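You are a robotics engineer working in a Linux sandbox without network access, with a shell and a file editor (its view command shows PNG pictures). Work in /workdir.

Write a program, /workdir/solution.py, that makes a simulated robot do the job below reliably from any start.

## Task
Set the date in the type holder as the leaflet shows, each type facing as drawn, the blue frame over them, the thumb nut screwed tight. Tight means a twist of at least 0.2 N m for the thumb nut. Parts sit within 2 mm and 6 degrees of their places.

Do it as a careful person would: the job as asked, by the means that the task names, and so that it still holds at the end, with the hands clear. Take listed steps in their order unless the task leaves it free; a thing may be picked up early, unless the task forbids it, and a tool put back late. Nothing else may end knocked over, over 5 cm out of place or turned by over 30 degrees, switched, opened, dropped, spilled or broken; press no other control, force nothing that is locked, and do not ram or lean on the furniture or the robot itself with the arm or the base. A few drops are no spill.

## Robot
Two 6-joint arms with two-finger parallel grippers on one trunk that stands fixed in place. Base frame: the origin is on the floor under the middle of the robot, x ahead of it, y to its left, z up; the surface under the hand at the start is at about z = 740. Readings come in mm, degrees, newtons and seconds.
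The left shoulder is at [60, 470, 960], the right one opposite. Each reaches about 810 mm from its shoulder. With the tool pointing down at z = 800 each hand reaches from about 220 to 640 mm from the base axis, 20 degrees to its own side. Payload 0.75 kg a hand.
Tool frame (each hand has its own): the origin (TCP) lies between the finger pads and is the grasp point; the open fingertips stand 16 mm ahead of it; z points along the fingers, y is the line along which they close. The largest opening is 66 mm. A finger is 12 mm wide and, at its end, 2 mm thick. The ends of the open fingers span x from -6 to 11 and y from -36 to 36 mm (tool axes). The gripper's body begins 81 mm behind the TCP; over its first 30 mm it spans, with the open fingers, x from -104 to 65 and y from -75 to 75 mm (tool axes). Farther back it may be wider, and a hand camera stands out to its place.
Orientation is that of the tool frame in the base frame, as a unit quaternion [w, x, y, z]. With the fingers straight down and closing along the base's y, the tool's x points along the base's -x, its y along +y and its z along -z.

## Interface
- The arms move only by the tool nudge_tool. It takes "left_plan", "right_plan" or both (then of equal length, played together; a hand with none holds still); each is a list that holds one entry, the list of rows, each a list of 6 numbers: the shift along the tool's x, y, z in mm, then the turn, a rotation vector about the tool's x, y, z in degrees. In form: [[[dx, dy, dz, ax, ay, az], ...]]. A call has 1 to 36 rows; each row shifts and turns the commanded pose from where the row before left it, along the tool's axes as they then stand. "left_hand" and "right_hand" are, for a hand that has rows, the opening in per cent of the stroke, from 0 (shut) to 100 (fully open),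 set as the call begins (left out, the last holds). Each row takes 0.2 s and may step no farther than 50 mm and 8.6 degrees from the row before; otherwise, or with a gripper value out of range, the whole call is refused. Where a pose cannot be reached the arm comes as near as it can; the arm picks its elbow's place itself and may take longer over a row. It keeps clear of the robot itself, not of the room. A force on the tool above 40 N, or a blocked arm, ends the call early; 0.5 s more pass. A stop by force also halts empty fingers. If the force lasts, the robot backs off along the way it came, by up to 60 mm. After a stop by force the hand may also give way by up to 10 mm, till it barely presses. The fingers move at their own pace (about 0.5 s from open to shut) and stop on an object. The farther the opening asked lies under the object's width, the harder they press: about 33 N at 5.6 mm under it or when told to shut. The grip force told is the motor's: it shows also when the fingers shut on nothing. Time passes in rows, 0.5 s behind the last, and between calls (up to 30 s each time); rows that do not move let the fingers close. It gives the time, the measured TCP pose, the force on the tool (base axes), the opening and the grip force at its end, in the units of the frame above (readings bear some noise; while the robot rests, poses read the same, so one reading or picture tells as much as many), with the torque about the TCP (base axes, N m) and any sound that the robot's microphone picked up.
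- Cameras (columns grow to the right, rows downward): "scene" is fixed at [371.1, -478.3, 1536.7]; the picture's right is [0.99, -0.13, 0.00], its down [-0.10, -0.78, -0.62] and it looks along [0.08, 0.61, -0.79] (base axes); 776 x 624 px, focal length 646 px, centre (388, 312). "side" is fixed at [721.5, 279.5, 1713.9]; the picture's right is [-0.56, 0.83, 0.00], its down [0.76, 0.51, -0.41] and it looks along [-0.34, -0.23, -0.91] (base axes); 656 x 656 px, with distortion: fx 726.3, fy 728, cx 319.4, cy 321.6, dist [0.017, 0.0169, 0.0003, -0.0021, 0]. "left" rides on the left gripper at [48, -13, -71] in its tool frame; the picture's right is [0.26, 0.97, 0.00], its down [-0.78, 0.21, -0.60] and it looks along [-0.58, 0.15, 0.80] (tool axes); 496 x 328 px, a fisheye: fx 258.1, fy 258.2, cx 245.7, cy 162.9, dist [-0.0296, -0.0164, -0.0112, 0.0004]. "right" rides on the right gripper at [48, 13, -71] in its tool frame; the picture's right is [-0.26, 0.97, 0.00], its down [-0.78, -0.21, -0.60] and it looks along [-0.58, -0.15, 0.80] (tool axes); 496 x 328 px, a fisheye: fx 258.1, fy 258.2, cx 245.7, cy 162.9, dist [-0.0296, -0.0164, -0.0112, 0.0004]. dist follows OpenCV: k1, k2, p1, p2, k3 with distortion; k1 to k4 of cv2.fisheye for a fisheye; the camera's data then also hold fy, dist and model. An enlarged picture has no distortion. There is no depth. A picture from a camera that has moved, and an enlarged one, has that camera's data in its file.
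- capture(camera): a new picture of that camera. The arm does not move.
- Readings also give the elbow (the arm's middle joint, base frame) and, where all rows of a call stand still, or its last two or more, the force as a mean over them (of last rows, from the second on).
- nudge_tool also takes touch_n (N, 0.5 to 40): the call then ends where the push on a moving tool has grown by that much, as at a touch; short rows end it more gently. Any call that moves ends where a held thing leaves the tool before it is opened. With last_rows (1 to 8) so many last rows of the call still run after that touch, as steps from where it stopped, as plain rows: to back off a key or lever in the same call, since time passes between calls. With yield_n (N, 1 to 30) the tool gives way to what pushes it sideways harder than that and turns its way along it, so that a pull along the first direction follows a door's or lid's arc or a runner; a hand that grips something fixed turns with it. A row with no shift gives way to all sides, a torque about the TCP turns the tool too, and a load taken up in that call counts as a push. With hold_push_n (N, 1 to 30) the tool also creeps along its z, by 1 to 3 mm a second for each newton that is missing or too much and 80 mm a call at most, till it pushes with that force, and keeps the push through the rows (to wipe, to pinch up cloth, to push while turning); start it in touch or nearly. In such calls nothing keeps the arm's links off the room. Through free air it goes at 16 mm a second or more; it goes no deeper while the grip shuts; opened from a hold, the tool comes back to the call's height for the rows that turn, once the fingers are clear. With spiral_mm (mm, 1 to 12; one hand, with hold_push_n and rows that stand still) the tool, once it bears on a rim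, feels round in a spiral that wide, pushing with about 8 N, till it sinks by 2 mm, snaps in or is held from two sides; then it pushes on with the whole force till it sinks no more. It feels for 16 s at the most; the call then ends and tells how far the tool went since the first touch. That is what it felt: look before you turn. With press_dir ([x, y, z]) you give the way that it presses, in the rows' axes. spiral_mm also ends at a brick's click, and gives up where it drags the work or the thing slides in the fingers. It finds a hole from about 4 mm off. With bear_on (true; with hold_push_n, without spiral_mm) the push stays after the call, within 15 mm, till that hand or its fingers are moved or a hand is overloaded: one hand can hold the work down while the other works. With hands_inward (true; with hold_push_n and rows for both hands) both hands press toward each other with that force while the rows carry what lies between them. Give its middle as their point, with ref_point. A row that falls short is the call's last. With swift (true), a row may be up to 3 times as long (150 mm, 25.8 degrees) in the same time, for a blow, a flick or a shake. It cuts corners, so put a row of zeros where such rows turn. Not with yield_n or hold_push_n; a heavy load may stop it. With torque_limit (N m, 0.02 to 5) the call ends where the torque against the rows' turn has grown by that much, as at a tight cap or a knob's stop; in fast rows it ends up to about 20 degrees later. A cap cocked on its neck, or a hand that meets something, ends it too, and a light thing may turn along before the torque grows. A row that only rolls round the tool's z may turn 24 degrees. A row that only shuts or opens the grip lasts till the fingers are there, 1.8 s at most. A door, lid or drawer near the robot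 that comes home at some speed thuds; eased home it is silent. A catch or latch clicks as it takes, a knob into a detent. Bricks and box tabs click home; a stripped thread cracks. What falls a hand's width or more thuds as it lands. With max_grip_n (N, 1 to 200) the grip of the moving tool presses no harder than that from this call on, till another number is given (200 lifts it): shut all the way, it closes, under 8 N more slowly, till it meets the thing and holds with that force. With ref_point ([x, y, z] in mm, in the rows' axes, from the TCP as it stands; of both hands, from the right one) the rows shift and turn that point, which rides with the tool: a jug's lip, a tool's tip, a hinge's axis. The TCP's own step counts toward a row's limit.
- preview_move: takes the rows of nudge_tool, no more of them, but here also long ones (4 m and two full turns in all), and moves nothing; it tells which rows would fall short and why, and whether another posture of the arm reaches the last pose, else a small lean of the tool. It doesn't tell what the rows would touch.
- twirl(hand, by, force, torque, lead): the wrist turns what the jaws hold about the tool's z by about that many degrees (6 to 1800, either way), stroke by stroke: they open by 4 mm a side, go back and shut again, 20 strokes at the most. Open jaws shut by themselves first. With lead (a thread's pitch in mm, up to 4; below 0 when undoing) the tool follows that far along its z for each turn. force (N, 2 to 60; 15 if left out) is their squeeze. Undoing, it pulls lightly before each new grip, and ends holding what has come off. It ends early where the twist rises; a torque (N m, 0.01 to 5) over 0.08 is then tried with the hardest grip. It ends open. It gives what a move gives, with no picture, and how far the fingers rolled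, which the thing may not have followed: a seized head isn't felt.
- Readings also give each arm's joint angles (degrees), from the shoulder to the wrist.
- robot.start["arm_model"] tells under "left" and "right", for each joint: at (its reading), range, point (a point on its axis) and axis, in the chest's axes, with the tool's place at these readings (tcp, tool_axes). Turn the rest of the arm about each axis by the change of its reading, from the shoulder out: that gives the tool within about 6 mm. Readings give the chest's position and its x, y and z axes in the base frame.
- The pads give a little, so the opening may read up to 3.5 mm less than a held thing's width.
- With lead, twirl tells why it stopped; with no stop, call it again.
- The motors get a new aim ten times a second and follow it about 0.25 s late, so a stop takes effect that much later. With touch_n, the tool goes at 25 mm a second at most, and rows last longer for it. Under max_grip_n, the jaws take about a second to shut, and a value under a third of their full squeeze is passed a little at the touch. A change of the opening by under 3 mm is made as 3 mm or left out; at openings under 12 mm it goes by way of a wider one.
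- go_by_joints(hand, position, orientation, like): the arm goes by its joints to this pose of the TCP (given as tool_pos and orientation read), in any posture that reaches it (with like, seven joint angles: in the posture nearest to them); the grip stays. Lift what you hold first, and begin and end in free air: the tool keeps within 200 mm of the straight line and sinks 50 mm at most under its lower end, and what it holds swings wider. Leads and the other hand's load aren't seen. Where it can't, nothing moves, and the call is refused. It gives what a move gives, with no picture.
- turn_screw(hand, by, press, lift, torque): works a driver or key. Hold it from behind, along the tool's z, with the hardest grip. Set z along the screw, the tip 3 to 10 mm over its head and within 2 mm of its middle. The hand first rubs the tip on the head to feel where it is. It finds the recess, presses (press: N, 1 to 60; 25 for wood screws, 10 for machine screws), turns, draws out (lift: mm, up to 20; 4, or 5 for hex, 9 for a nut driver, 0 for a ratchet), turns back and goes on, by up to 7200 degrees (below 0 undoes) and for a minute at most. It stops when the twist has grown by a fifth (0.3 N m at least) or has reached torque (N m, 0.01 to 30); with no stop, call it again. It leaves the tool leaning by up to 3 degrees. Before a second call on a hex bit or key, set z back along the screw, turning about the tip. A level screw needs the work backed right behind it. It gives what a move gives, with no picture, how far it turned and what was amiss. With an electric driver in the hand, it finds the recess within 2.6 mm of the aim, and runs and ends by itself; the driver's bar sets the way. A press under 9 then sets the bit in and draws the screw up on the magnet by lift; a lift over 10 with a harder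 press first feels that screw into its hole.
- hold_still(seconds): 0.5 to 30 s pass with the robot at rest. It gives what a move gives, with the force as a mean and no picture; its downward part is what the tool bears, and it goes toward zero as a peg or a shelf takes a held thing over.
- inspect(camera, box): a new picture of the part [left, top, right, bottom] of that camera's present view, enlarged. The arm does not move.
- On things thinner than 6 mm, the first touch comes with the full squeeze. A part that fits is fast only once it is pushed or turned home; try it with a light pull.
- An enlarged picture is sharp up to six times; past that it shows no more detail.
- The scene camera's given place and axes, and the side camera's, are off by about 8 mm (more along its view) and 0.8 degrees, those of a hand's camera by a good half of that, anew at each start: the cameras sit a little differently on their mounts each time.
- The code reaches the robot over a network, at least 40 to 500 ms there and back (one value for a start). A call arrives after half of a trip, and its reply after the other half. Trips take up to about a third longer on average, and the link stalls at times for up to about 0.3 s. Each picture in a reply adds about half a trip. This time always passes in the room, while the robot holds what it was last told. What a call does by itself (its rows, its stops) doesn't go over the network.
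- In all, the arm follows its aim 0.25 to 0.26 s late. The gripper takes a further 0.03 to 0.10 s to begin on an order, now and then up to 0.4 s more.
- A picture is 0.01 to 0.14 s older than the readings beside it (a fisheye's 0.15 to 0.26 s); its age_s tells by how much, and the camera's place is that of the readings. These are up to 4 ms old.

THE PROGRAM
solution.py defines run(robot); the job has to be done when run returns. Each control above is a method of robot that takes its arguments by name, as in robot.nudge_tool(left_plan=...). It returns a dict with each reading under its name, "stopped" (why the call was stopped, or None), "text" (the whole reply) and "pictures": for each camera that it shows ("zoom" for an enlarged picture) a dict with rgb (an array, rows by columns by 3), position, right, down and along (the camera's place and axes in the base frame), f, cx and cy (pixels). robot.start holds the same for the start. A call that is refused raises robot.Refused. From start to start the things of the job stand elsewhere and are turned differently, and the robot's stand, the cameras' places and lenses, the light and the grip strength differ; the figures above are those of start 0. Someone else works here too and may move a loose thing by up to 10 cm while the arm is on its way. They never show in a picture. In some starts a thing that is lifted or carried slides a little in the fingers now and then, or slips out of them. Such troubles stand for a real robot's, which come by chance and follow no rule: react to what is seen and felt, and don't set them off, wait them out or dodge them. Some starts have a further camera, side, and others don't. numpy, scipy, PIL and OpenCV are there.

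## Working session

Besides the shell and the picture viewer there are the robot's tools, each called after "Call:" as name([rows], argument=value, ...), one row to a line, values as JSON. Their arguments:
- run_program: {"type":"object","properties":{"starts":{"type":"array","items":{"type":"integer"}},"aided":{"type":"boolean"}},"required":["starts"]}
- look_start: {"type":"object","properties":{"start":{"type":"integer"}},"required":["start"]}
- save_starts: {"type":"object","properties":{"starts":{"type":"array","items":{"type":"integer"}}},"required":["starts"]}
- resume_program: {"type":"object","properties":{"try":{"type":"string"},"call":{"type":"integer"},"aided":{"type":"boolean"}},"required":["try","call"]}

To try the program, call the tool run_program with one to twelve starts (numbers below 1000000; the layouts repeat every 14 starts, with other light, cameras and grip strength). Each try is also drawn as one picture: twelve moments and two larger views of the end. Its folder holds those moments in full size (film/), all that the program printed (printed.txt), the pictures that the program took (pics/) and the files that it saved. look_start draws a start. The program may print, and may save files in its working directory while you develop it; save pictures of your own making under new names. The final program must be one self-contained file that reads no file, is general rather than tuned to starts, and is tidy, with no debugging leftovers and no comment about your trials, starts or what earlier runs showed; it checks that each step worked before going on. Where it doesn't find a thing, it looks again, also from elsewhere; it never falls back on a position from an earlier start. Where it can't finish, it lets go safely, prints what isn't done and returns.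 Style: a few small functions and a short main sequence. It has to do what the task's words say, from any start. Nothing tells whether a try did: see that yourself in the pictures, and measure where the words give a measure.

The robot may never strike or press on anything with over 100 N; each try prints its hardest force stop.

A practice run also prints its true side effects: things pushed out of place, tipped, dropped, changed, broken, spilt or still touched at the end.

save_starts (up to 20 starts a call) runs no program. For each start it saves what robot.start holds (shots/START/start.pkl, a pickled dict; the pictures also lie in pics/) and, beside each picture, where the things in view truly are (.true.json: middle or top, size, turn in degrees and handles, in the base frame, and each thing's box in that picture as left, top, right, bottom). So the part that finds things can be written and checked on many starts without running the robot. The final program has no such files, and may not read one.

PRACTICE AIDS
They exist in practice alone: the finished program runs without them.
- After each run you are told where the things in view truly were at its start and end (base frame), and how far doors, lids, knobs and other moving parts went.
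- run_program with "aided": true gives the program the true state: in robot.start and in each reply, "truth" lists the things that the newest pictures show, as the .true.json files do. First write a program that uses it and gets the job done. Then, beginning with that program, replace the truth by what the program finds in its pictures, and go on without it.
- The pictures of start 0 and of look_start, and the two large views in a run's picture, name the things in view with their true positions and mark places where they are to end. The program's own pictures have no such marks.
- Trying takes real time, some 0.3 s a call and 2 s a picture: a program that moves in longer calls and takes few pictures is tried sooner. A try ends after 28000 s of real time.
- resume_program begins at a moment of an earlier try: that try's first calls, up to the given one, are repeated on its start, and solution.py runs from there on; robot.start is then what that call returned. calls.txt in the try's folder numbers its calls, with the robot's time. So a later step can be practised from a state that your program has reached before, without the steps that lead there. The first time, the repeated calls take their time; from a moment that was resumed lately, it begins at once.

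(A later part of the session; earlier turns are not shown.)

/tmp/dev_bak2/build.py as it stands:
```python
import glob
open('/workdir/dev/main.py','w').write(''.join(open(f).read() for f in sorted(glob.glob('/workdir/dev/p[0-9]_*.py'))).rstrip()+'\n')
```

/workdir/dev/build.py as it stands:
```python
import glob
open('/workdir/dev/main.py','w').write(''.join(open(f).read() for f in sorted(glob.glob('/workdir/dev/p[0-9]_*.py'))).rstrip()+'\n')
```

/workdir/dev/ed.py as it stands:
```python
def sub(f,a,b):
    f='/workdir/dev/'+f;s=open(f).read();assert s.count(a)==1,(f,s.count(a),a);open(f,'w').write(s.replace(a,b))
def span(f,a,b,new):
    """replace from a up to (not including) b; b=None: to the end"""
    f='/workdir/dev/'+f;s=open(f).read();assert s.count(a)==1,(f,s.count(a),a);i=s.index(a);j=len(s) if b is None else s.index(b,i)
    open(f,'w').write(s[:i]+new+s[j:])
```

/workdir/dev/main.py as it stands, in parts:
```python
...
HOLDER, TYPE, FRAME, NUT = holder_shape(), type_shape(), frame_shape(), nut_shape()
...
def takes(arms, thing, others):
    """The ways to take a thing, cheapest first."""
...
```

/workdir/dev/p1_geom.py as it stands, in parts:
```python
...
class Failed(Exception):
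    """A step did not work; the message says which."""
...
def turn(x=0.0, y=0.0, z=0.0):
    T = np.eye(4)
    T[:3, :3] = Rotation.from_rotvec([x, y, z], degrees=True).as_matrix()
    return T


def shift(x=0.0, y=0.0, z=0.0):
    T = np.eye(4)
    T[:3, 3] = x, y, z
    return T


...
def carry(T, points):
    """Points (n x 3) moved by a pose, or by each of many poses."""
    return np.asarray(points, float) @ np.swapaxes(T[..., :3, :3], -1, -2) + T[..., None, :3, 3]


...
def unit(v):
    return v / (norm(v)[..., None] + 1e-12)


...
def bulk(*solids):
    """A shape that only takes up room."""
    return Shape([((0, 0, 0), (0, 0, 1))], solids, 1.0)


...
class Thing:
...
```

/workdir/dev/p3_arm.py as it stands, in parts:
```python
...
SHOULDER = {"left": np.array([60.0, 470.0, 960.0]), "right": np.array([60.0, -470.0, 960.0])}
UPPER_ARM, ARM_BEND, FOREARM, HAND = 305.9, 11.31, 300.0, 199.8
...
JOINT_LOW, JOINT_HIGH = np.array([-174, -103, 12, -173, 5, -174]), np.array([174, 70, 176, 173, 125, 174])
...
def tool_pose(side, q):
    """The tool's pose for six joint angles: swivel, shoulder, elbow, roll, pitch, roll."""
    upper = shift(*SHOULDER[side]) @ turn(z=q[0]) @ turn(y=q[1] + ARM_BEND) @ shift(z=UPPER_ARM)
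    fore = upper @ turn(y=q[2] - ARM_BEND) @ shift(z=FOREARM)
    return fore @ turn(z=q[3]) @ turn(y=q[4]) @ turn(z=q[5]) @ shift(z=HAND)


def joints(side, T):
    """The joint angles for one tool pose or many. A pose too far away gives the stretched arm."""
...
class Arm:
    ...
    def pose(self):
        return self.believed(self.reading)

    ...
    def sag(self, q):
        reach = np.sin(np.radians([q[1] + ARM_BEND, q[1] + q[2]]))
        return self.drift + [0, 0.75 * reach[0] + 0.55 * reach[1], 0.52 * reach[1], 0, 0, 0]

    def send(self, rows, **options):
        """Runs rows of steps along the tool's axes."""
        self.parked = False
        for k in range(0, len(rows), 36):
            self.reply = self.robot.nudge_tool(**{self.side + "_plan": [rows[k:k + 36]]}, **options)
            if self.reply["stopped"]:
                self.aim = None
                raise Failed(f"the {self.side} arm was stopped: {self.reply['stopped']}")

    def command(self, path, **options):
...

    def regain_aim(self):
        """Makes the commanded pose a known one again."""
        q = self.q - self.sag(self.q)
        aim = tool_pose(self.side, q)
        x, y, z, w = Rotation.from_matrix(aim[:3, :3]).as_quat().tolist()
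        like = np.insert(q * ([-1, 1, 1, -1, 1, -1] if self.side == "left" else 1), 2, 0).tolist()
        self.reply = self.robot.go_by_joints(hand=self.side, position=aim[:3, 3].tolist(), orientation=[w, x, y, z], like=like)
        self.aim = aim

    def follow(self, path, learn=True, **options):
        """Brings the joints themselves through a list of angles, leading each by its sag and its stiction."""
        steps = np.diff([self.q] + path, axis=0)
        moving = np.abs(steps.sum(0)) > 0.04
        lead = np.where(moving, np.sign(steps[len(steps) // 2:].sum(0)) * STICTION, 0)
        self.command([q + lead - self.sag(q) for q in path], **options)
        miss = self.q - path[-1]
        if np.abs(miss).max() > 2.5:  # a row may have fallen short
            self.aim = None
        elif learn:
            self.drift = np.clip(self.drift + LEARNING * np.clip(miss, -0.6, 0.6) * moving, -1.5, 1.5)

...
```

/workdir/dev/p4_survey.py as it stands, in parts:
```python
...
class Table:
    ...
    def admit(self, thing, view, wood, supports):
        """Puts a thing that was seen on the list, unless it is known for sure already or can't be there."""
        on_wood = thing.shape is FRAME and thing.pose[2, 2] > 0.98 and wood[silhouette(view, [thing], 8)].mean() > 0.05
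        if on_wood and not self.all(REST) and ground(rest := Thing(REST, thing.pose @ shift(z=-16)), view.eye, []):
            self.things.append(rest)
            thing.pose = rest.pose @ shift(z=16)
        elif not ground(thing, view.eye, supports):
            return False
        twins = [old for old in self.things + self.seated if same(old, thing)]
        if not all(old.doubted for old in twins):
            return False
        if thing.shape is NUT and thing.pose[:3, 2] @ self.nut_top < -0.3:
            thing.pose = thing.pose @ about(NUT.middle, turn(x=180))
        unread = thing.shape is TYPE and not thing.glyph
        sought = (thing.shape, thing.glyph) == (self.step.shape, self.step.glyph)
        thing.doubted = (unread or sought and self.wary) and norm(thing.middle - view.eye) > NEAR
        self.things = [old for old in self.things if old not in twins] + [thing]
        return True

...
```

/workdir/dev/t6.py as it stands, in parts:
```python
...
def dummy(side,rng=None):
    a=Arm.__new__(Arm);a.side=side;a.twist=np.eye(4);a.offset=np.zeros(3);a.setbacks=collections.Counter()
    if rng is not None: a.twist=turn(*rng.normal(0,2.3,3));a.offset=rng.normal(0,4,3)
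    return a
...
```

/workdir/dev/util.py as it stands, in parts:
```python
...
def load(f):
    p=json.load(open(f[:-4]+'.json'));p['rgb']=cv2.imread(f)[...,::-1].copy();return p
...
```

View /workdir/v/a.png

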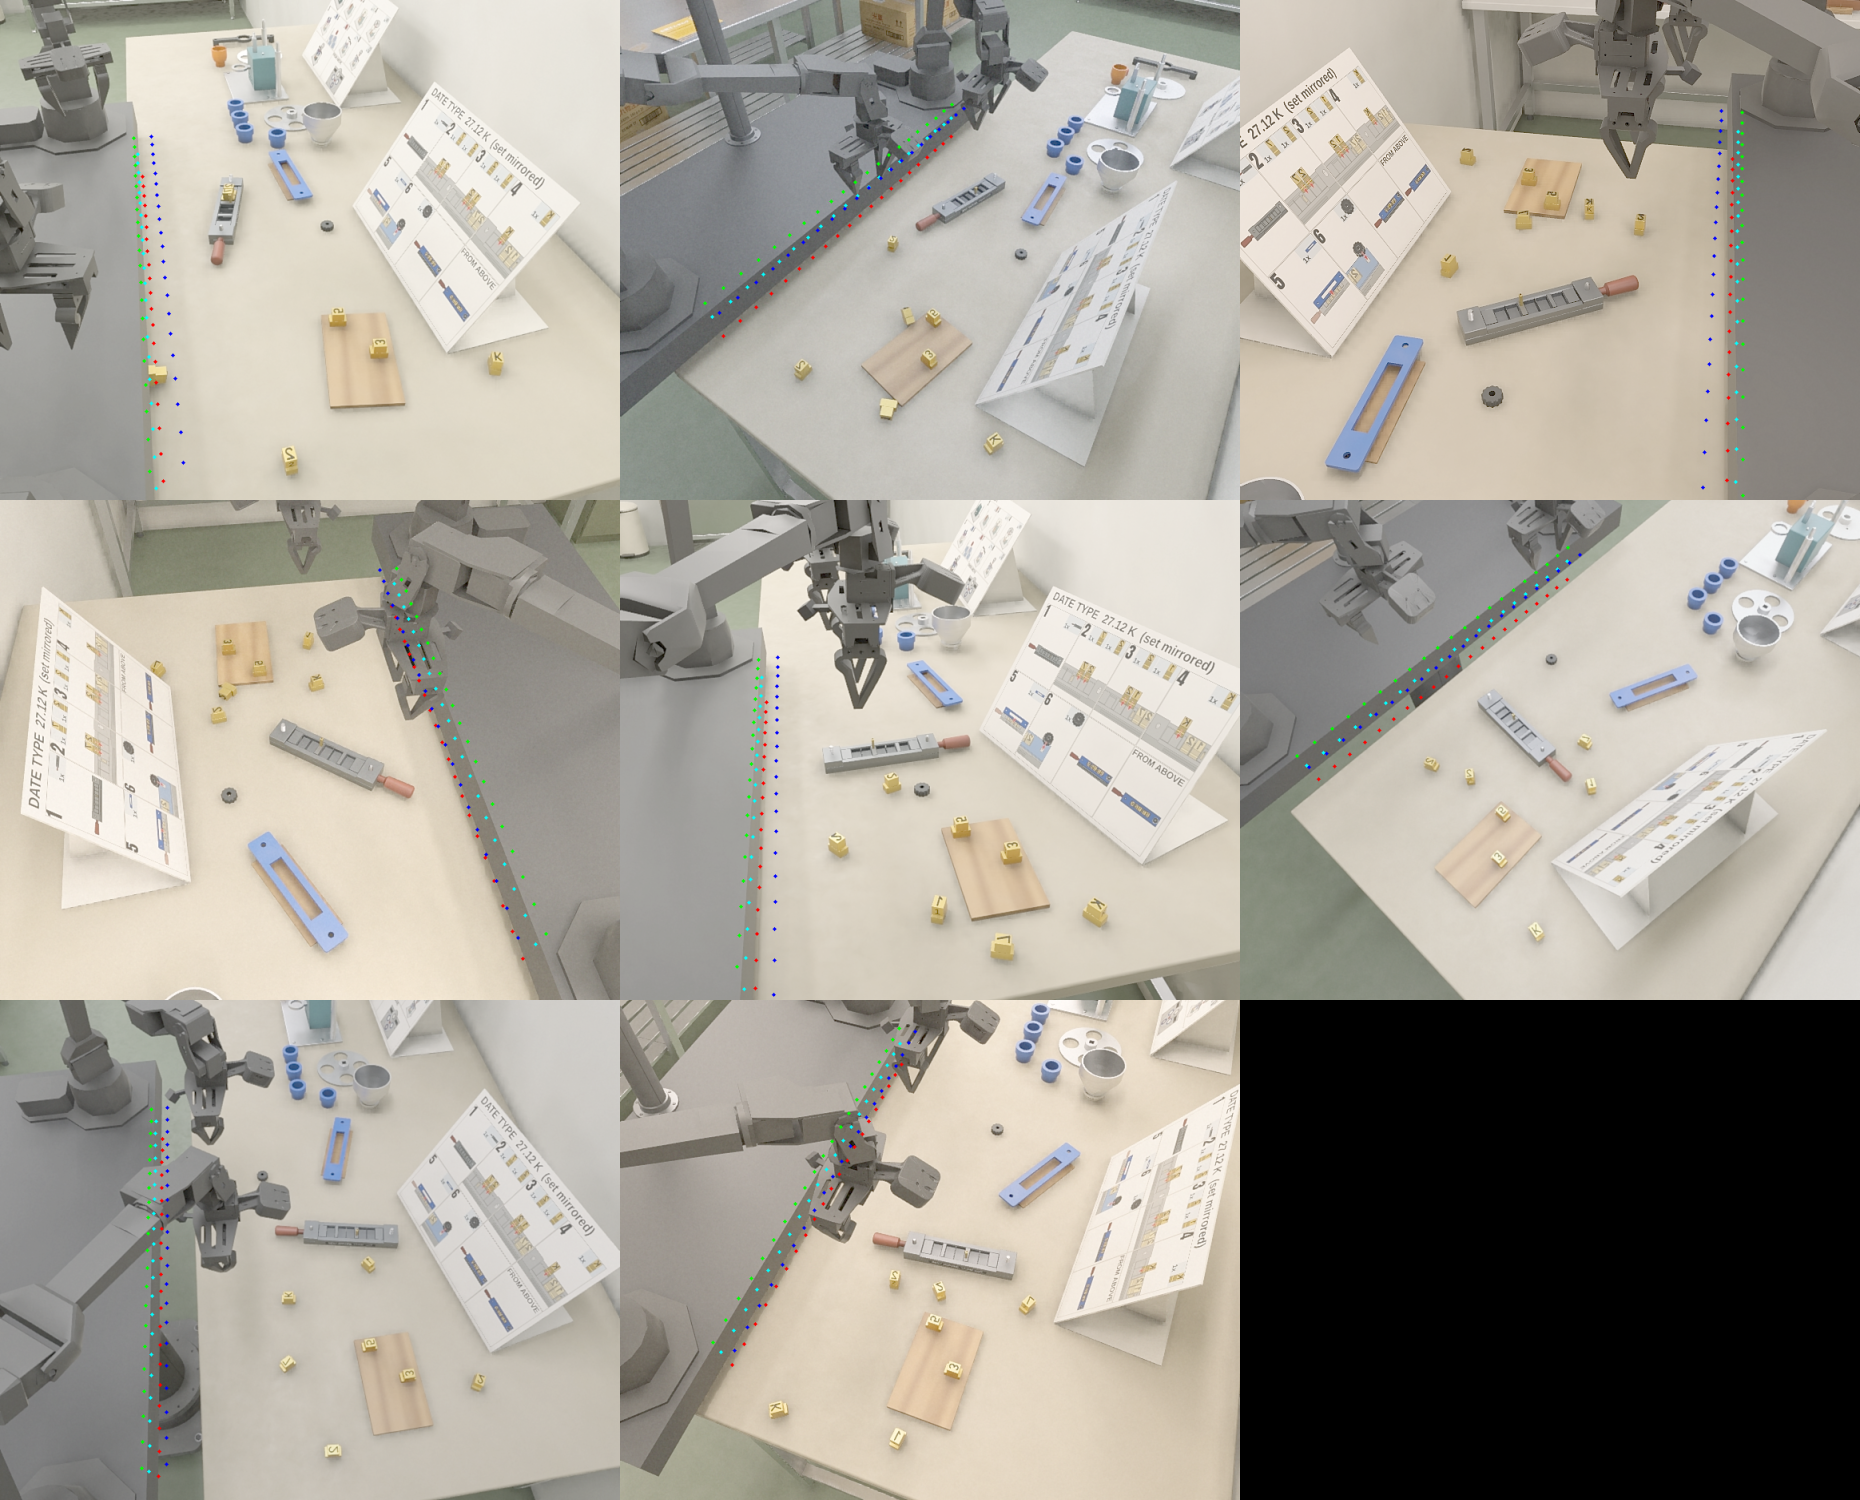

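```bash
cd /workdir/dev; cat > /tmp/p.py <<'E'
from t6 import *
REST_=[LYING[TYPE][0],LYING[TYPE][1],LYING[TYPE][2],LYING[TYPE][3],np.eye(4),shift(z=13.6)@turn(x=104),shift(z=13.6)@turn(x=-104)]
arms=[dummy(k) for k in SHOULDER]
for front in (208,190):
    main.STAND.shape=bulk(box(-300,front,-700,700,0,840))
    for x in (185,200,220,240,260,280):
        rng=np.random.default_rng(1);ok=[]
        for n in range(40):
            t=Thing(TYPE,shift(x,rng.uniform(-400,300),TABLE)@turn(z=rng.uniform(0,360))@REST_[rng.integers(7)],'2')
            ok.append(bool(takes(arms,t,[])))
        print(front,x,np.mean(ok))
main.STAND.shape=bulk(box(-300,190,-700,700,770,840))
for x in (170,185,200,220):
    rng=np.random.default_rng(1);ok=[]
    for n in range(40):
        t=Thing(TYPE,shift(x,rng.uniform(-400,300),TABLE)@turn(z=rng.uniform(0,360))@REST_[rng.integers(7)],'2')
        ok.append(bool(takes(arms,t,[])))
    print('slab',x,np.mean(ok))
E
./py /tmp/p.py; grep -rn "208" /workdir/*.md /workdir/dev/*.md 2>/dev/null | head; grep -rhi "robot itself\|fell short\|falls short\|short" /workdir/runs/*/log.txt | cut -c1-250 | sed 's/^\[[0-9]*\]//' | sed 's/[0-9.]\+/N/g' | sort | uniq -c | sort -rn | head
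```

```text
208 185 0.0
208 200 0.0
208 220 0.4
208 240 0.95
208 260 1.0
208 280 1.0
190 185 0.0
190 200 0.35
190 220 0.9
190 240 1.0
190 260 1.0
190 280 1.0
slab 170 0.0
slab 185 0.075
slab 200 0.425
slab 220 0.9
/workdir/NOTES.md:11:- Type: base 16x28x12.7, head 16(15.7)x20 to z=29, glyph relief to 30.5, stroke 2.5; label printed on -y face. Frame 208x42x5, window 110x22.2, holes +-88 r4.6, symmetric; rests at z756. Nut d28 h12 hole r4, 12 lobes
```

```bash
cd /workdir; grep "REPLY" runs/047_start95/log.txt | cut -c1-260 | head -20; grep -A14 "^\[30\] MOVE" runs/047_start95/log.txt | cut -c1-200;  grep -B12 -A8 "^\[467\] MOVE" runs/047_start95/log.txt | cut -c1-200
```

```text
[275] REPLY nudge_tool stopped in row 9 (right hand): the held thing left the tool; the commanded pose is now the measured one
[394] REPLY nudge_tool the left tool went since the first touch: [-2.9, 1.8, -8.5] | stopped in row 5 (left hand): it sank and bears again, or is held from two sides; the commanded pose is now the measured one
[471] REPLY go_by_joints stopped (left hand): the force on the tool passed its limit at 40 N (the readings are from after the stop); the commanded pose is now the measured one
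[640] REPLY nudge_tool stopped in row 20 (left hand): the torque grew by the amount asked; the commanded pose is now the measured one
[30] MOVE 0 drag shape None [560.9  24.6 760.5] left 52.45 30.00 47.60 [442.7 107.7 740.   -0.    0.   -0.2]
[33] sight 15 left shape 0.87 gap 65.90 in tool [-20.6   4.1 104.5] moved [ 4.5  3.   2.1 -0.  -0.1  1. ]
[35] sight 16 left shape 0.84 gap 65.90 in tool [-21.6  -1.2  62.8] moved [-1.  -0.5 -0.  -0.  -0.   0.1]
[40] sight 17 left shape 0.76 gap 63.10 in tool [-20.4   0.8  40.8] moved [-0.2 -0.2 -0.5  0.   0.  -0. ]
[44] grip 47.90 47.60 [ 0.6 -0.4  0.4 -0.3 -0.2 -0.1]
[50] dragged (6.47 0.98)
[57] examine 18 shape 0.99 None [448.1 126.8 725.2  -0.6  -0.9  -0.4]
[58] examine 19 TYPE 1.28 1 [618.1 -48.9 722.4  -0.3  -0.1  31.3]
[61] sight 20 left shape 0.98 gap 65.90 in tool [-11.3 -21.1 135.6]
[61] BEARING left 0.98 22.70 0.00 112.18 [  5.5 -14.2  -0.2] [ 1.6  2.5 -2.6]
[66] sight 21 right shape 0.96 gap 65.90 in tool [-14.3   7.7 119.4]
[66] BEARING right 0.96 45.04 40.00 112.18 [  1.8 -22.4  -3.6] [ 1.3  0.9 -2.6]
[69] MOVE 0 set_down TYPE 2 [ 476.3 -412.5  754.5] right 12.65 0.00 19.30 [330. -60. 740.   0.   0. 100.]
[72] sight 22 right TYPE 0.94 gap 42.00 in tool [ -9.9  -0.4 103.5] moved [ -3.2 -11.2  -3.1   0.    0.    0.6]
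[74] sight 23 right TYPE 0.94 gap 42.00 in tool [ 1.3  1.7 58.8] moved [ 0.8 -0.2 -0.2  0.2  1.4 -0.4]
[454] load 136 left TYPE 0.91 gap 19.20 in tool [ 2.3 -0.2 33.4]
[454] sight 137 left shape 0.90 gap 19.20 in tool [-42.4  -0.4  82.3] moved [ 0.2 -0.1 -0.8 -0.   0.  -0.1]
[454] hover 36 [-0.4  0.3  0.8 -0.1  0.3  0.2]
[456] load 138 left TYPE 0.96 gap 19.20 in tool [ 2.5 -0.1 32.9]
[456] sight 139 left shape 0.89 gap 19.20 in tool [-42.3  -0.2  59.9] moved [-0.   0.1  0.3  0.  -0.   0.2]
[456] hover 14 [-0.3 -0.1  0.8  0.6  0.1  0.6]
[457] press 7.63 [-1.2 -0.4  7.6  0.1  0.3  0.1]
[458] press 0.53 [-0.6  0.4  0.5  0.1  0.3  0.2]
[462] sight 140 left shape 0.90 gap 28.10 in tool [-42.1   1.   74.4] moved [ 0.2  0.3  0.   0.  -0.   0. ]
[462] sight 141 left TYPE 0.91 gap 28.10 in tool [ 2.8  0.9 62.4] moved [-0.4  0.1 -0.2 -0.   0.   0.1]
[462] DONE 5
[466] examine 142 shape 0.97 None [448.  126.4 725.9  -0.   -0.6  -0.1]
[467] MOVE 5 set_down FRAME None [605.4 254.3 765.3] left 143.81 11.44 9.50 [450. 300. 740.   0.   0.   0.]
[470] sight 143 left FRAME 0.99 gap 32.10 in tool [-27.8 -29.7 125.8] moved [24.1 18.3 -1.1  0.2 -3.7 -0.3]
[470] FAILED a part has been moved
[471] REPLY go_by_joints stopped (left hand): the force on the tool passed its limit at 40 N (the readings are from after the stop); the commanded pose is now the measured one
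[473] examine 144 LEAFLET 1.00 None [866.5 -47.3 725.    0.8  -0.1 -77.7]
[474] examine 145 shape 0.96 None [448.1 126.2 726.   -0.1  -0.6  -0.2]
[475] examine 146 FRAME 0.82 None [609.3 279.  743.5  10.1   6.5  71.2]
[476] examine 147 BOARD 0.74 None [ 605.4 -310.6  751.5    0.3    0.1   90.2]
[477] examine 148 TYPE 1.30 3 [ 639.8 -298.4  729.5   -0.3   -0.4  -89.9]
```

```bash
cd /workdir; sed -n 467,476p runs/047_start95/calls.txt; awk '$1>=466 && $1<=475' runs/047_start95/follow.txt | cut -c1-250; grep -h "go_by_joints" runs/*/log.txt | cut -c1-200 | sed 's/^\[[0-9]*\]//' | sort | uniq -c; sed -n '/^\[470\] FAILED/,/^\[495\]/p' runs/047_start95/log.txt | cut -c1-200; ls runs/047_start95/o14[3-9]* runs/047_start95/o15*; ls runs/047_start95/film
```

```text
467 974.8 s capture
468 981.6 s nudge_tool
469 989.4 s nudge_tool
470 989.7 s inspect
471 993.7 s go_by_joints
472 1001.3 s nudge_tool
473 1001.7 s capture
474 1002.7 s inspect
475 1005.6 s inspect
476 1006.7 s inspect
469 1 1 27 -79.55 -30.589 135.059 -0.158 74.812 0.835 -20.341 70.0 12.0 -0.572 106.373 -93.638 -20.341 70.0 12.0 -0.572 106.373 -93.638 -20.643 66.124 11.968 -0.73 105.902 -94.054 0.324 0.229 -0.349 0.024 0.315 0.24
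472 1 1 27 -20.643 66.124 11.968 -0.73 105.902 -94.054 -80.0 -30.0 135.0 -0.0 75.0 0.0 -80.0 -30.0 135.0 -0.0 75.0 0.0 -78.932 -31.606 127.08 -3.937 86.665 1.305 0.0 0.0 0.0 0.0 0.0 0.0
      1  REPLY go_by_joints stopped (left hand): the force on the tool passed its limit at 40 N (the readings are from after the stop); the commanded pose is now the measured one
[470] FAILED a part has been moved
[471] REPLY go_by_joints stopped (left hand): the force on the tool passed its limit at 40 N (the readings are from after the stop); the commanded pose is now the measured one
[473] examine 144 LEAFLET 1.00 None [866.5 -47.3 725.    0.8  -0.1 -77.7]
[474] examine 145 shape 0.96 None [448.1 126.2 726.   -0.1  -0.6  -0.2]
[475] examine 146 FRAME 0.82 None [609.3 279.  743.5  10.1   6.5  71.2]
[476] examine 147 BOARD 0.74 None [ 605.4 -310.6  751.5    0.3    0.1   90.2]
[477] examine 148 TYPE 1.30 3 [ 639.8 -298.4  729.5   -0.3   -0.4  -89.9]
[478] examine 149 TYPE 1.28 5 [ 580.  -231.5  733.4   -0.7   -0.2  -89.9]
[479] examine 150 NUT 0.93 None [416.7 233.9 725.5   0.3  -0.   -4.1]
[483] sight 151 left shape 0.97 gap 65.90 in tool [-21.4   1.6 127.4]
[483] BEARING left 0.97 22.55 0.00 112.18 [  5.9 -12.9   0.1] [ 1.6  2.5 -1.9]
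[487] LOOK left [586.7 244.7 874.8 -46.6 173.9   0. ]
[489] examine 152 FRAME 1.00 None [618.5 275.9 757.7  -2.   -2.8  70.9]
[490] MOVE 5 fit FRAME None [620.2 278.  755. ] left 75.76 2.50 41.40 [ 0.  0. 25.  0.  0.  0.]
[493] sight 153 left FRAME 0.93 gap 65.90 in tool [-2.1 -0.2 81. ] moved [-3.1 -3.5  2.7  0.  -0.   0. ]
[495] sight 154 left FRAME 0.93 gap 65.90 in tool [-0.8  0.9 39.7] moved [-0.8 -1.3  0.6  0.9 -1.6  0.1]
runs/047_start95/o143_sight.jpg
runs/047_start95/o144_examine.jpg
runs/047_start95/o145_examine.jpg
runs/047_start95/o146_examine.jpg
runs/047_start95/o147_examine.jpg
runs/047_start95/o148_examine.jpg
runs/047_start95/o149_examine.jpg
runs/047_start95/o150_examine.jpg
runs/047_start95/o151_sight.jpg
runs/047_start95/o152_examine.jpg
runs/047_start95/o153_sight.jpg
runs/047_start95/o154_sight.jpg
runs/047_start95/o155_sight.jpg
runs/047_start95/o156_load.jpg
runs/047_start95/o157_sight.jpg
runs/047_start95/o158_load.jpg
runs/047_start95/o159_sight.jpg
00_0s.png
01_71s.png
02_150s.png
03_248s.png
04_426s.png
05_543s.png
06_700s.png
07_904s.png
08_1002s.png
09_1117s.png
10_1310s.png
11_1468s.png
```

```bash
cd /workdir/dev; cat > /tmp/e.py <<'E'
from ed import *
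span('p3_arm.py','    def regain_aim(self):','    def follow(self','''    def regain_aim(self):
        """Makes the commanded pose a known one again, inside the joints' ranges so that the arm keeps its posture."""
        aim = tool_pose(self.side, self.q - self.sag(self.q))
        inward = unit(SHOULDER[self.side] - carry(aim, [(0, 0, -HAND)])[0])
        q = np.clip(joints(self.side, shift(*inward * 6 * (self.q[2] < 26)) @ aim), JOINT_LOW + 1, JOINT_HIGH - 1)
        aim = tool_pose(self.side, q)
        x, y, z, w = Rotation.from_matrix(aim[:3, :3]).as_quat().tolist()
        like = np.insert(q * ([-1, 1, 1, -1, 1, -1] if self.side == "left" else 1), 2, 0).tolist()
        self.note_reply(self.robot.go_by_joints(hand=self.side, position=aim[:3, 3].tolist(), orientation=[w, x, y, z], like=like))
        self.aim = aim

'''.replace('self.note_reply(','self.check('))
sub('p3_arm.py','''            self.reply = self.robot.nudge_tool(**{self.side + "_plan": [rows[k:k + 36]]}, **options)
            if self.reply["stopped"]:
                self.aim = None
                raise Failed(f"the {self.side} arm was stopped: {self.reply['stopped']}")
''','''            self.check(self.robot.nudge_tool(**{self.side + "_plan": [rows[k:k + 36]]}, **options))
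''')
sub('p3_arm.py','''    def send(self, rows, **options):''','''    def check(self, reply):
        """Takes in the reply to a move that should not have been stopped."""
        self.reply = reply
        if reply["stopped"]:
            self.aim = None
            raise Failed(f"the {self.side} arm was stopped: {reply['stopped']}")

    def send(self, rows, **options):''')
sub('p4_survey.py','''        unread = thing.shape is TYPE and not thing.glyph
''','''        unread, askew = thing.shape is TYPE and not thing.glyph, np.abs(thing.pose[2, :3]).max() < 0.999
''')
sub('p4_survey.py','(unread or sought and self.wary)','(unread or askew or sought and self.wary)')
E
./py /tmp/e.py; python3 build.py; python3 - <<'E'
import pickle
st=pickle.load(open('/workdir/shots/0/start.pkl','rb'))
for j in st['arm_model']['left']['joints'] if 'joints' in st['arm_model']['left'] else st['arm_model']['left'].items(): print(j)
E
```

```text
('at', [49.47, 2.41, 0.0, 83.29, 0.11, 95.54, 49.32])
('range', [[-175.0, 175.0], [-104.0, 70.0], [0.0, 0.0], [2.0, 178.0], [-175.0, 175.0], [-105.0, 126.0], [-175.0, 175.0]])
('point', [[60.0, 470.0, -48.0], [60.0, 470.0, 0.0], [60.0, 470.0, 0.0], [106.9, 415.2, 297.2], [236.5, 263.6, 312.2], [301.3, 187.8, 319.7], [299.6, 189.4, 215.0]])
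('axis', [[0.0, 0.0, -1.0], [0.7601, 0.6498, 0.0], [0.0, 0.0, 0.0], [0.7601, 0.6498, 0.0], [-0.648, 0.758, -0.0749], [0.7602, 0.6497, -0.002], [0.0157, -0.0153, 0.9998]])
('slides', [False, False, False, False, False, False, False])
('tcp', [298.2, 190.8, 120.0])
('tool_axes', [[-0.9999, 0.002, 0.0149], [0.0022, 0.9999, 0.0152], [-0.0149, 0.0153, -0.9998]])
```

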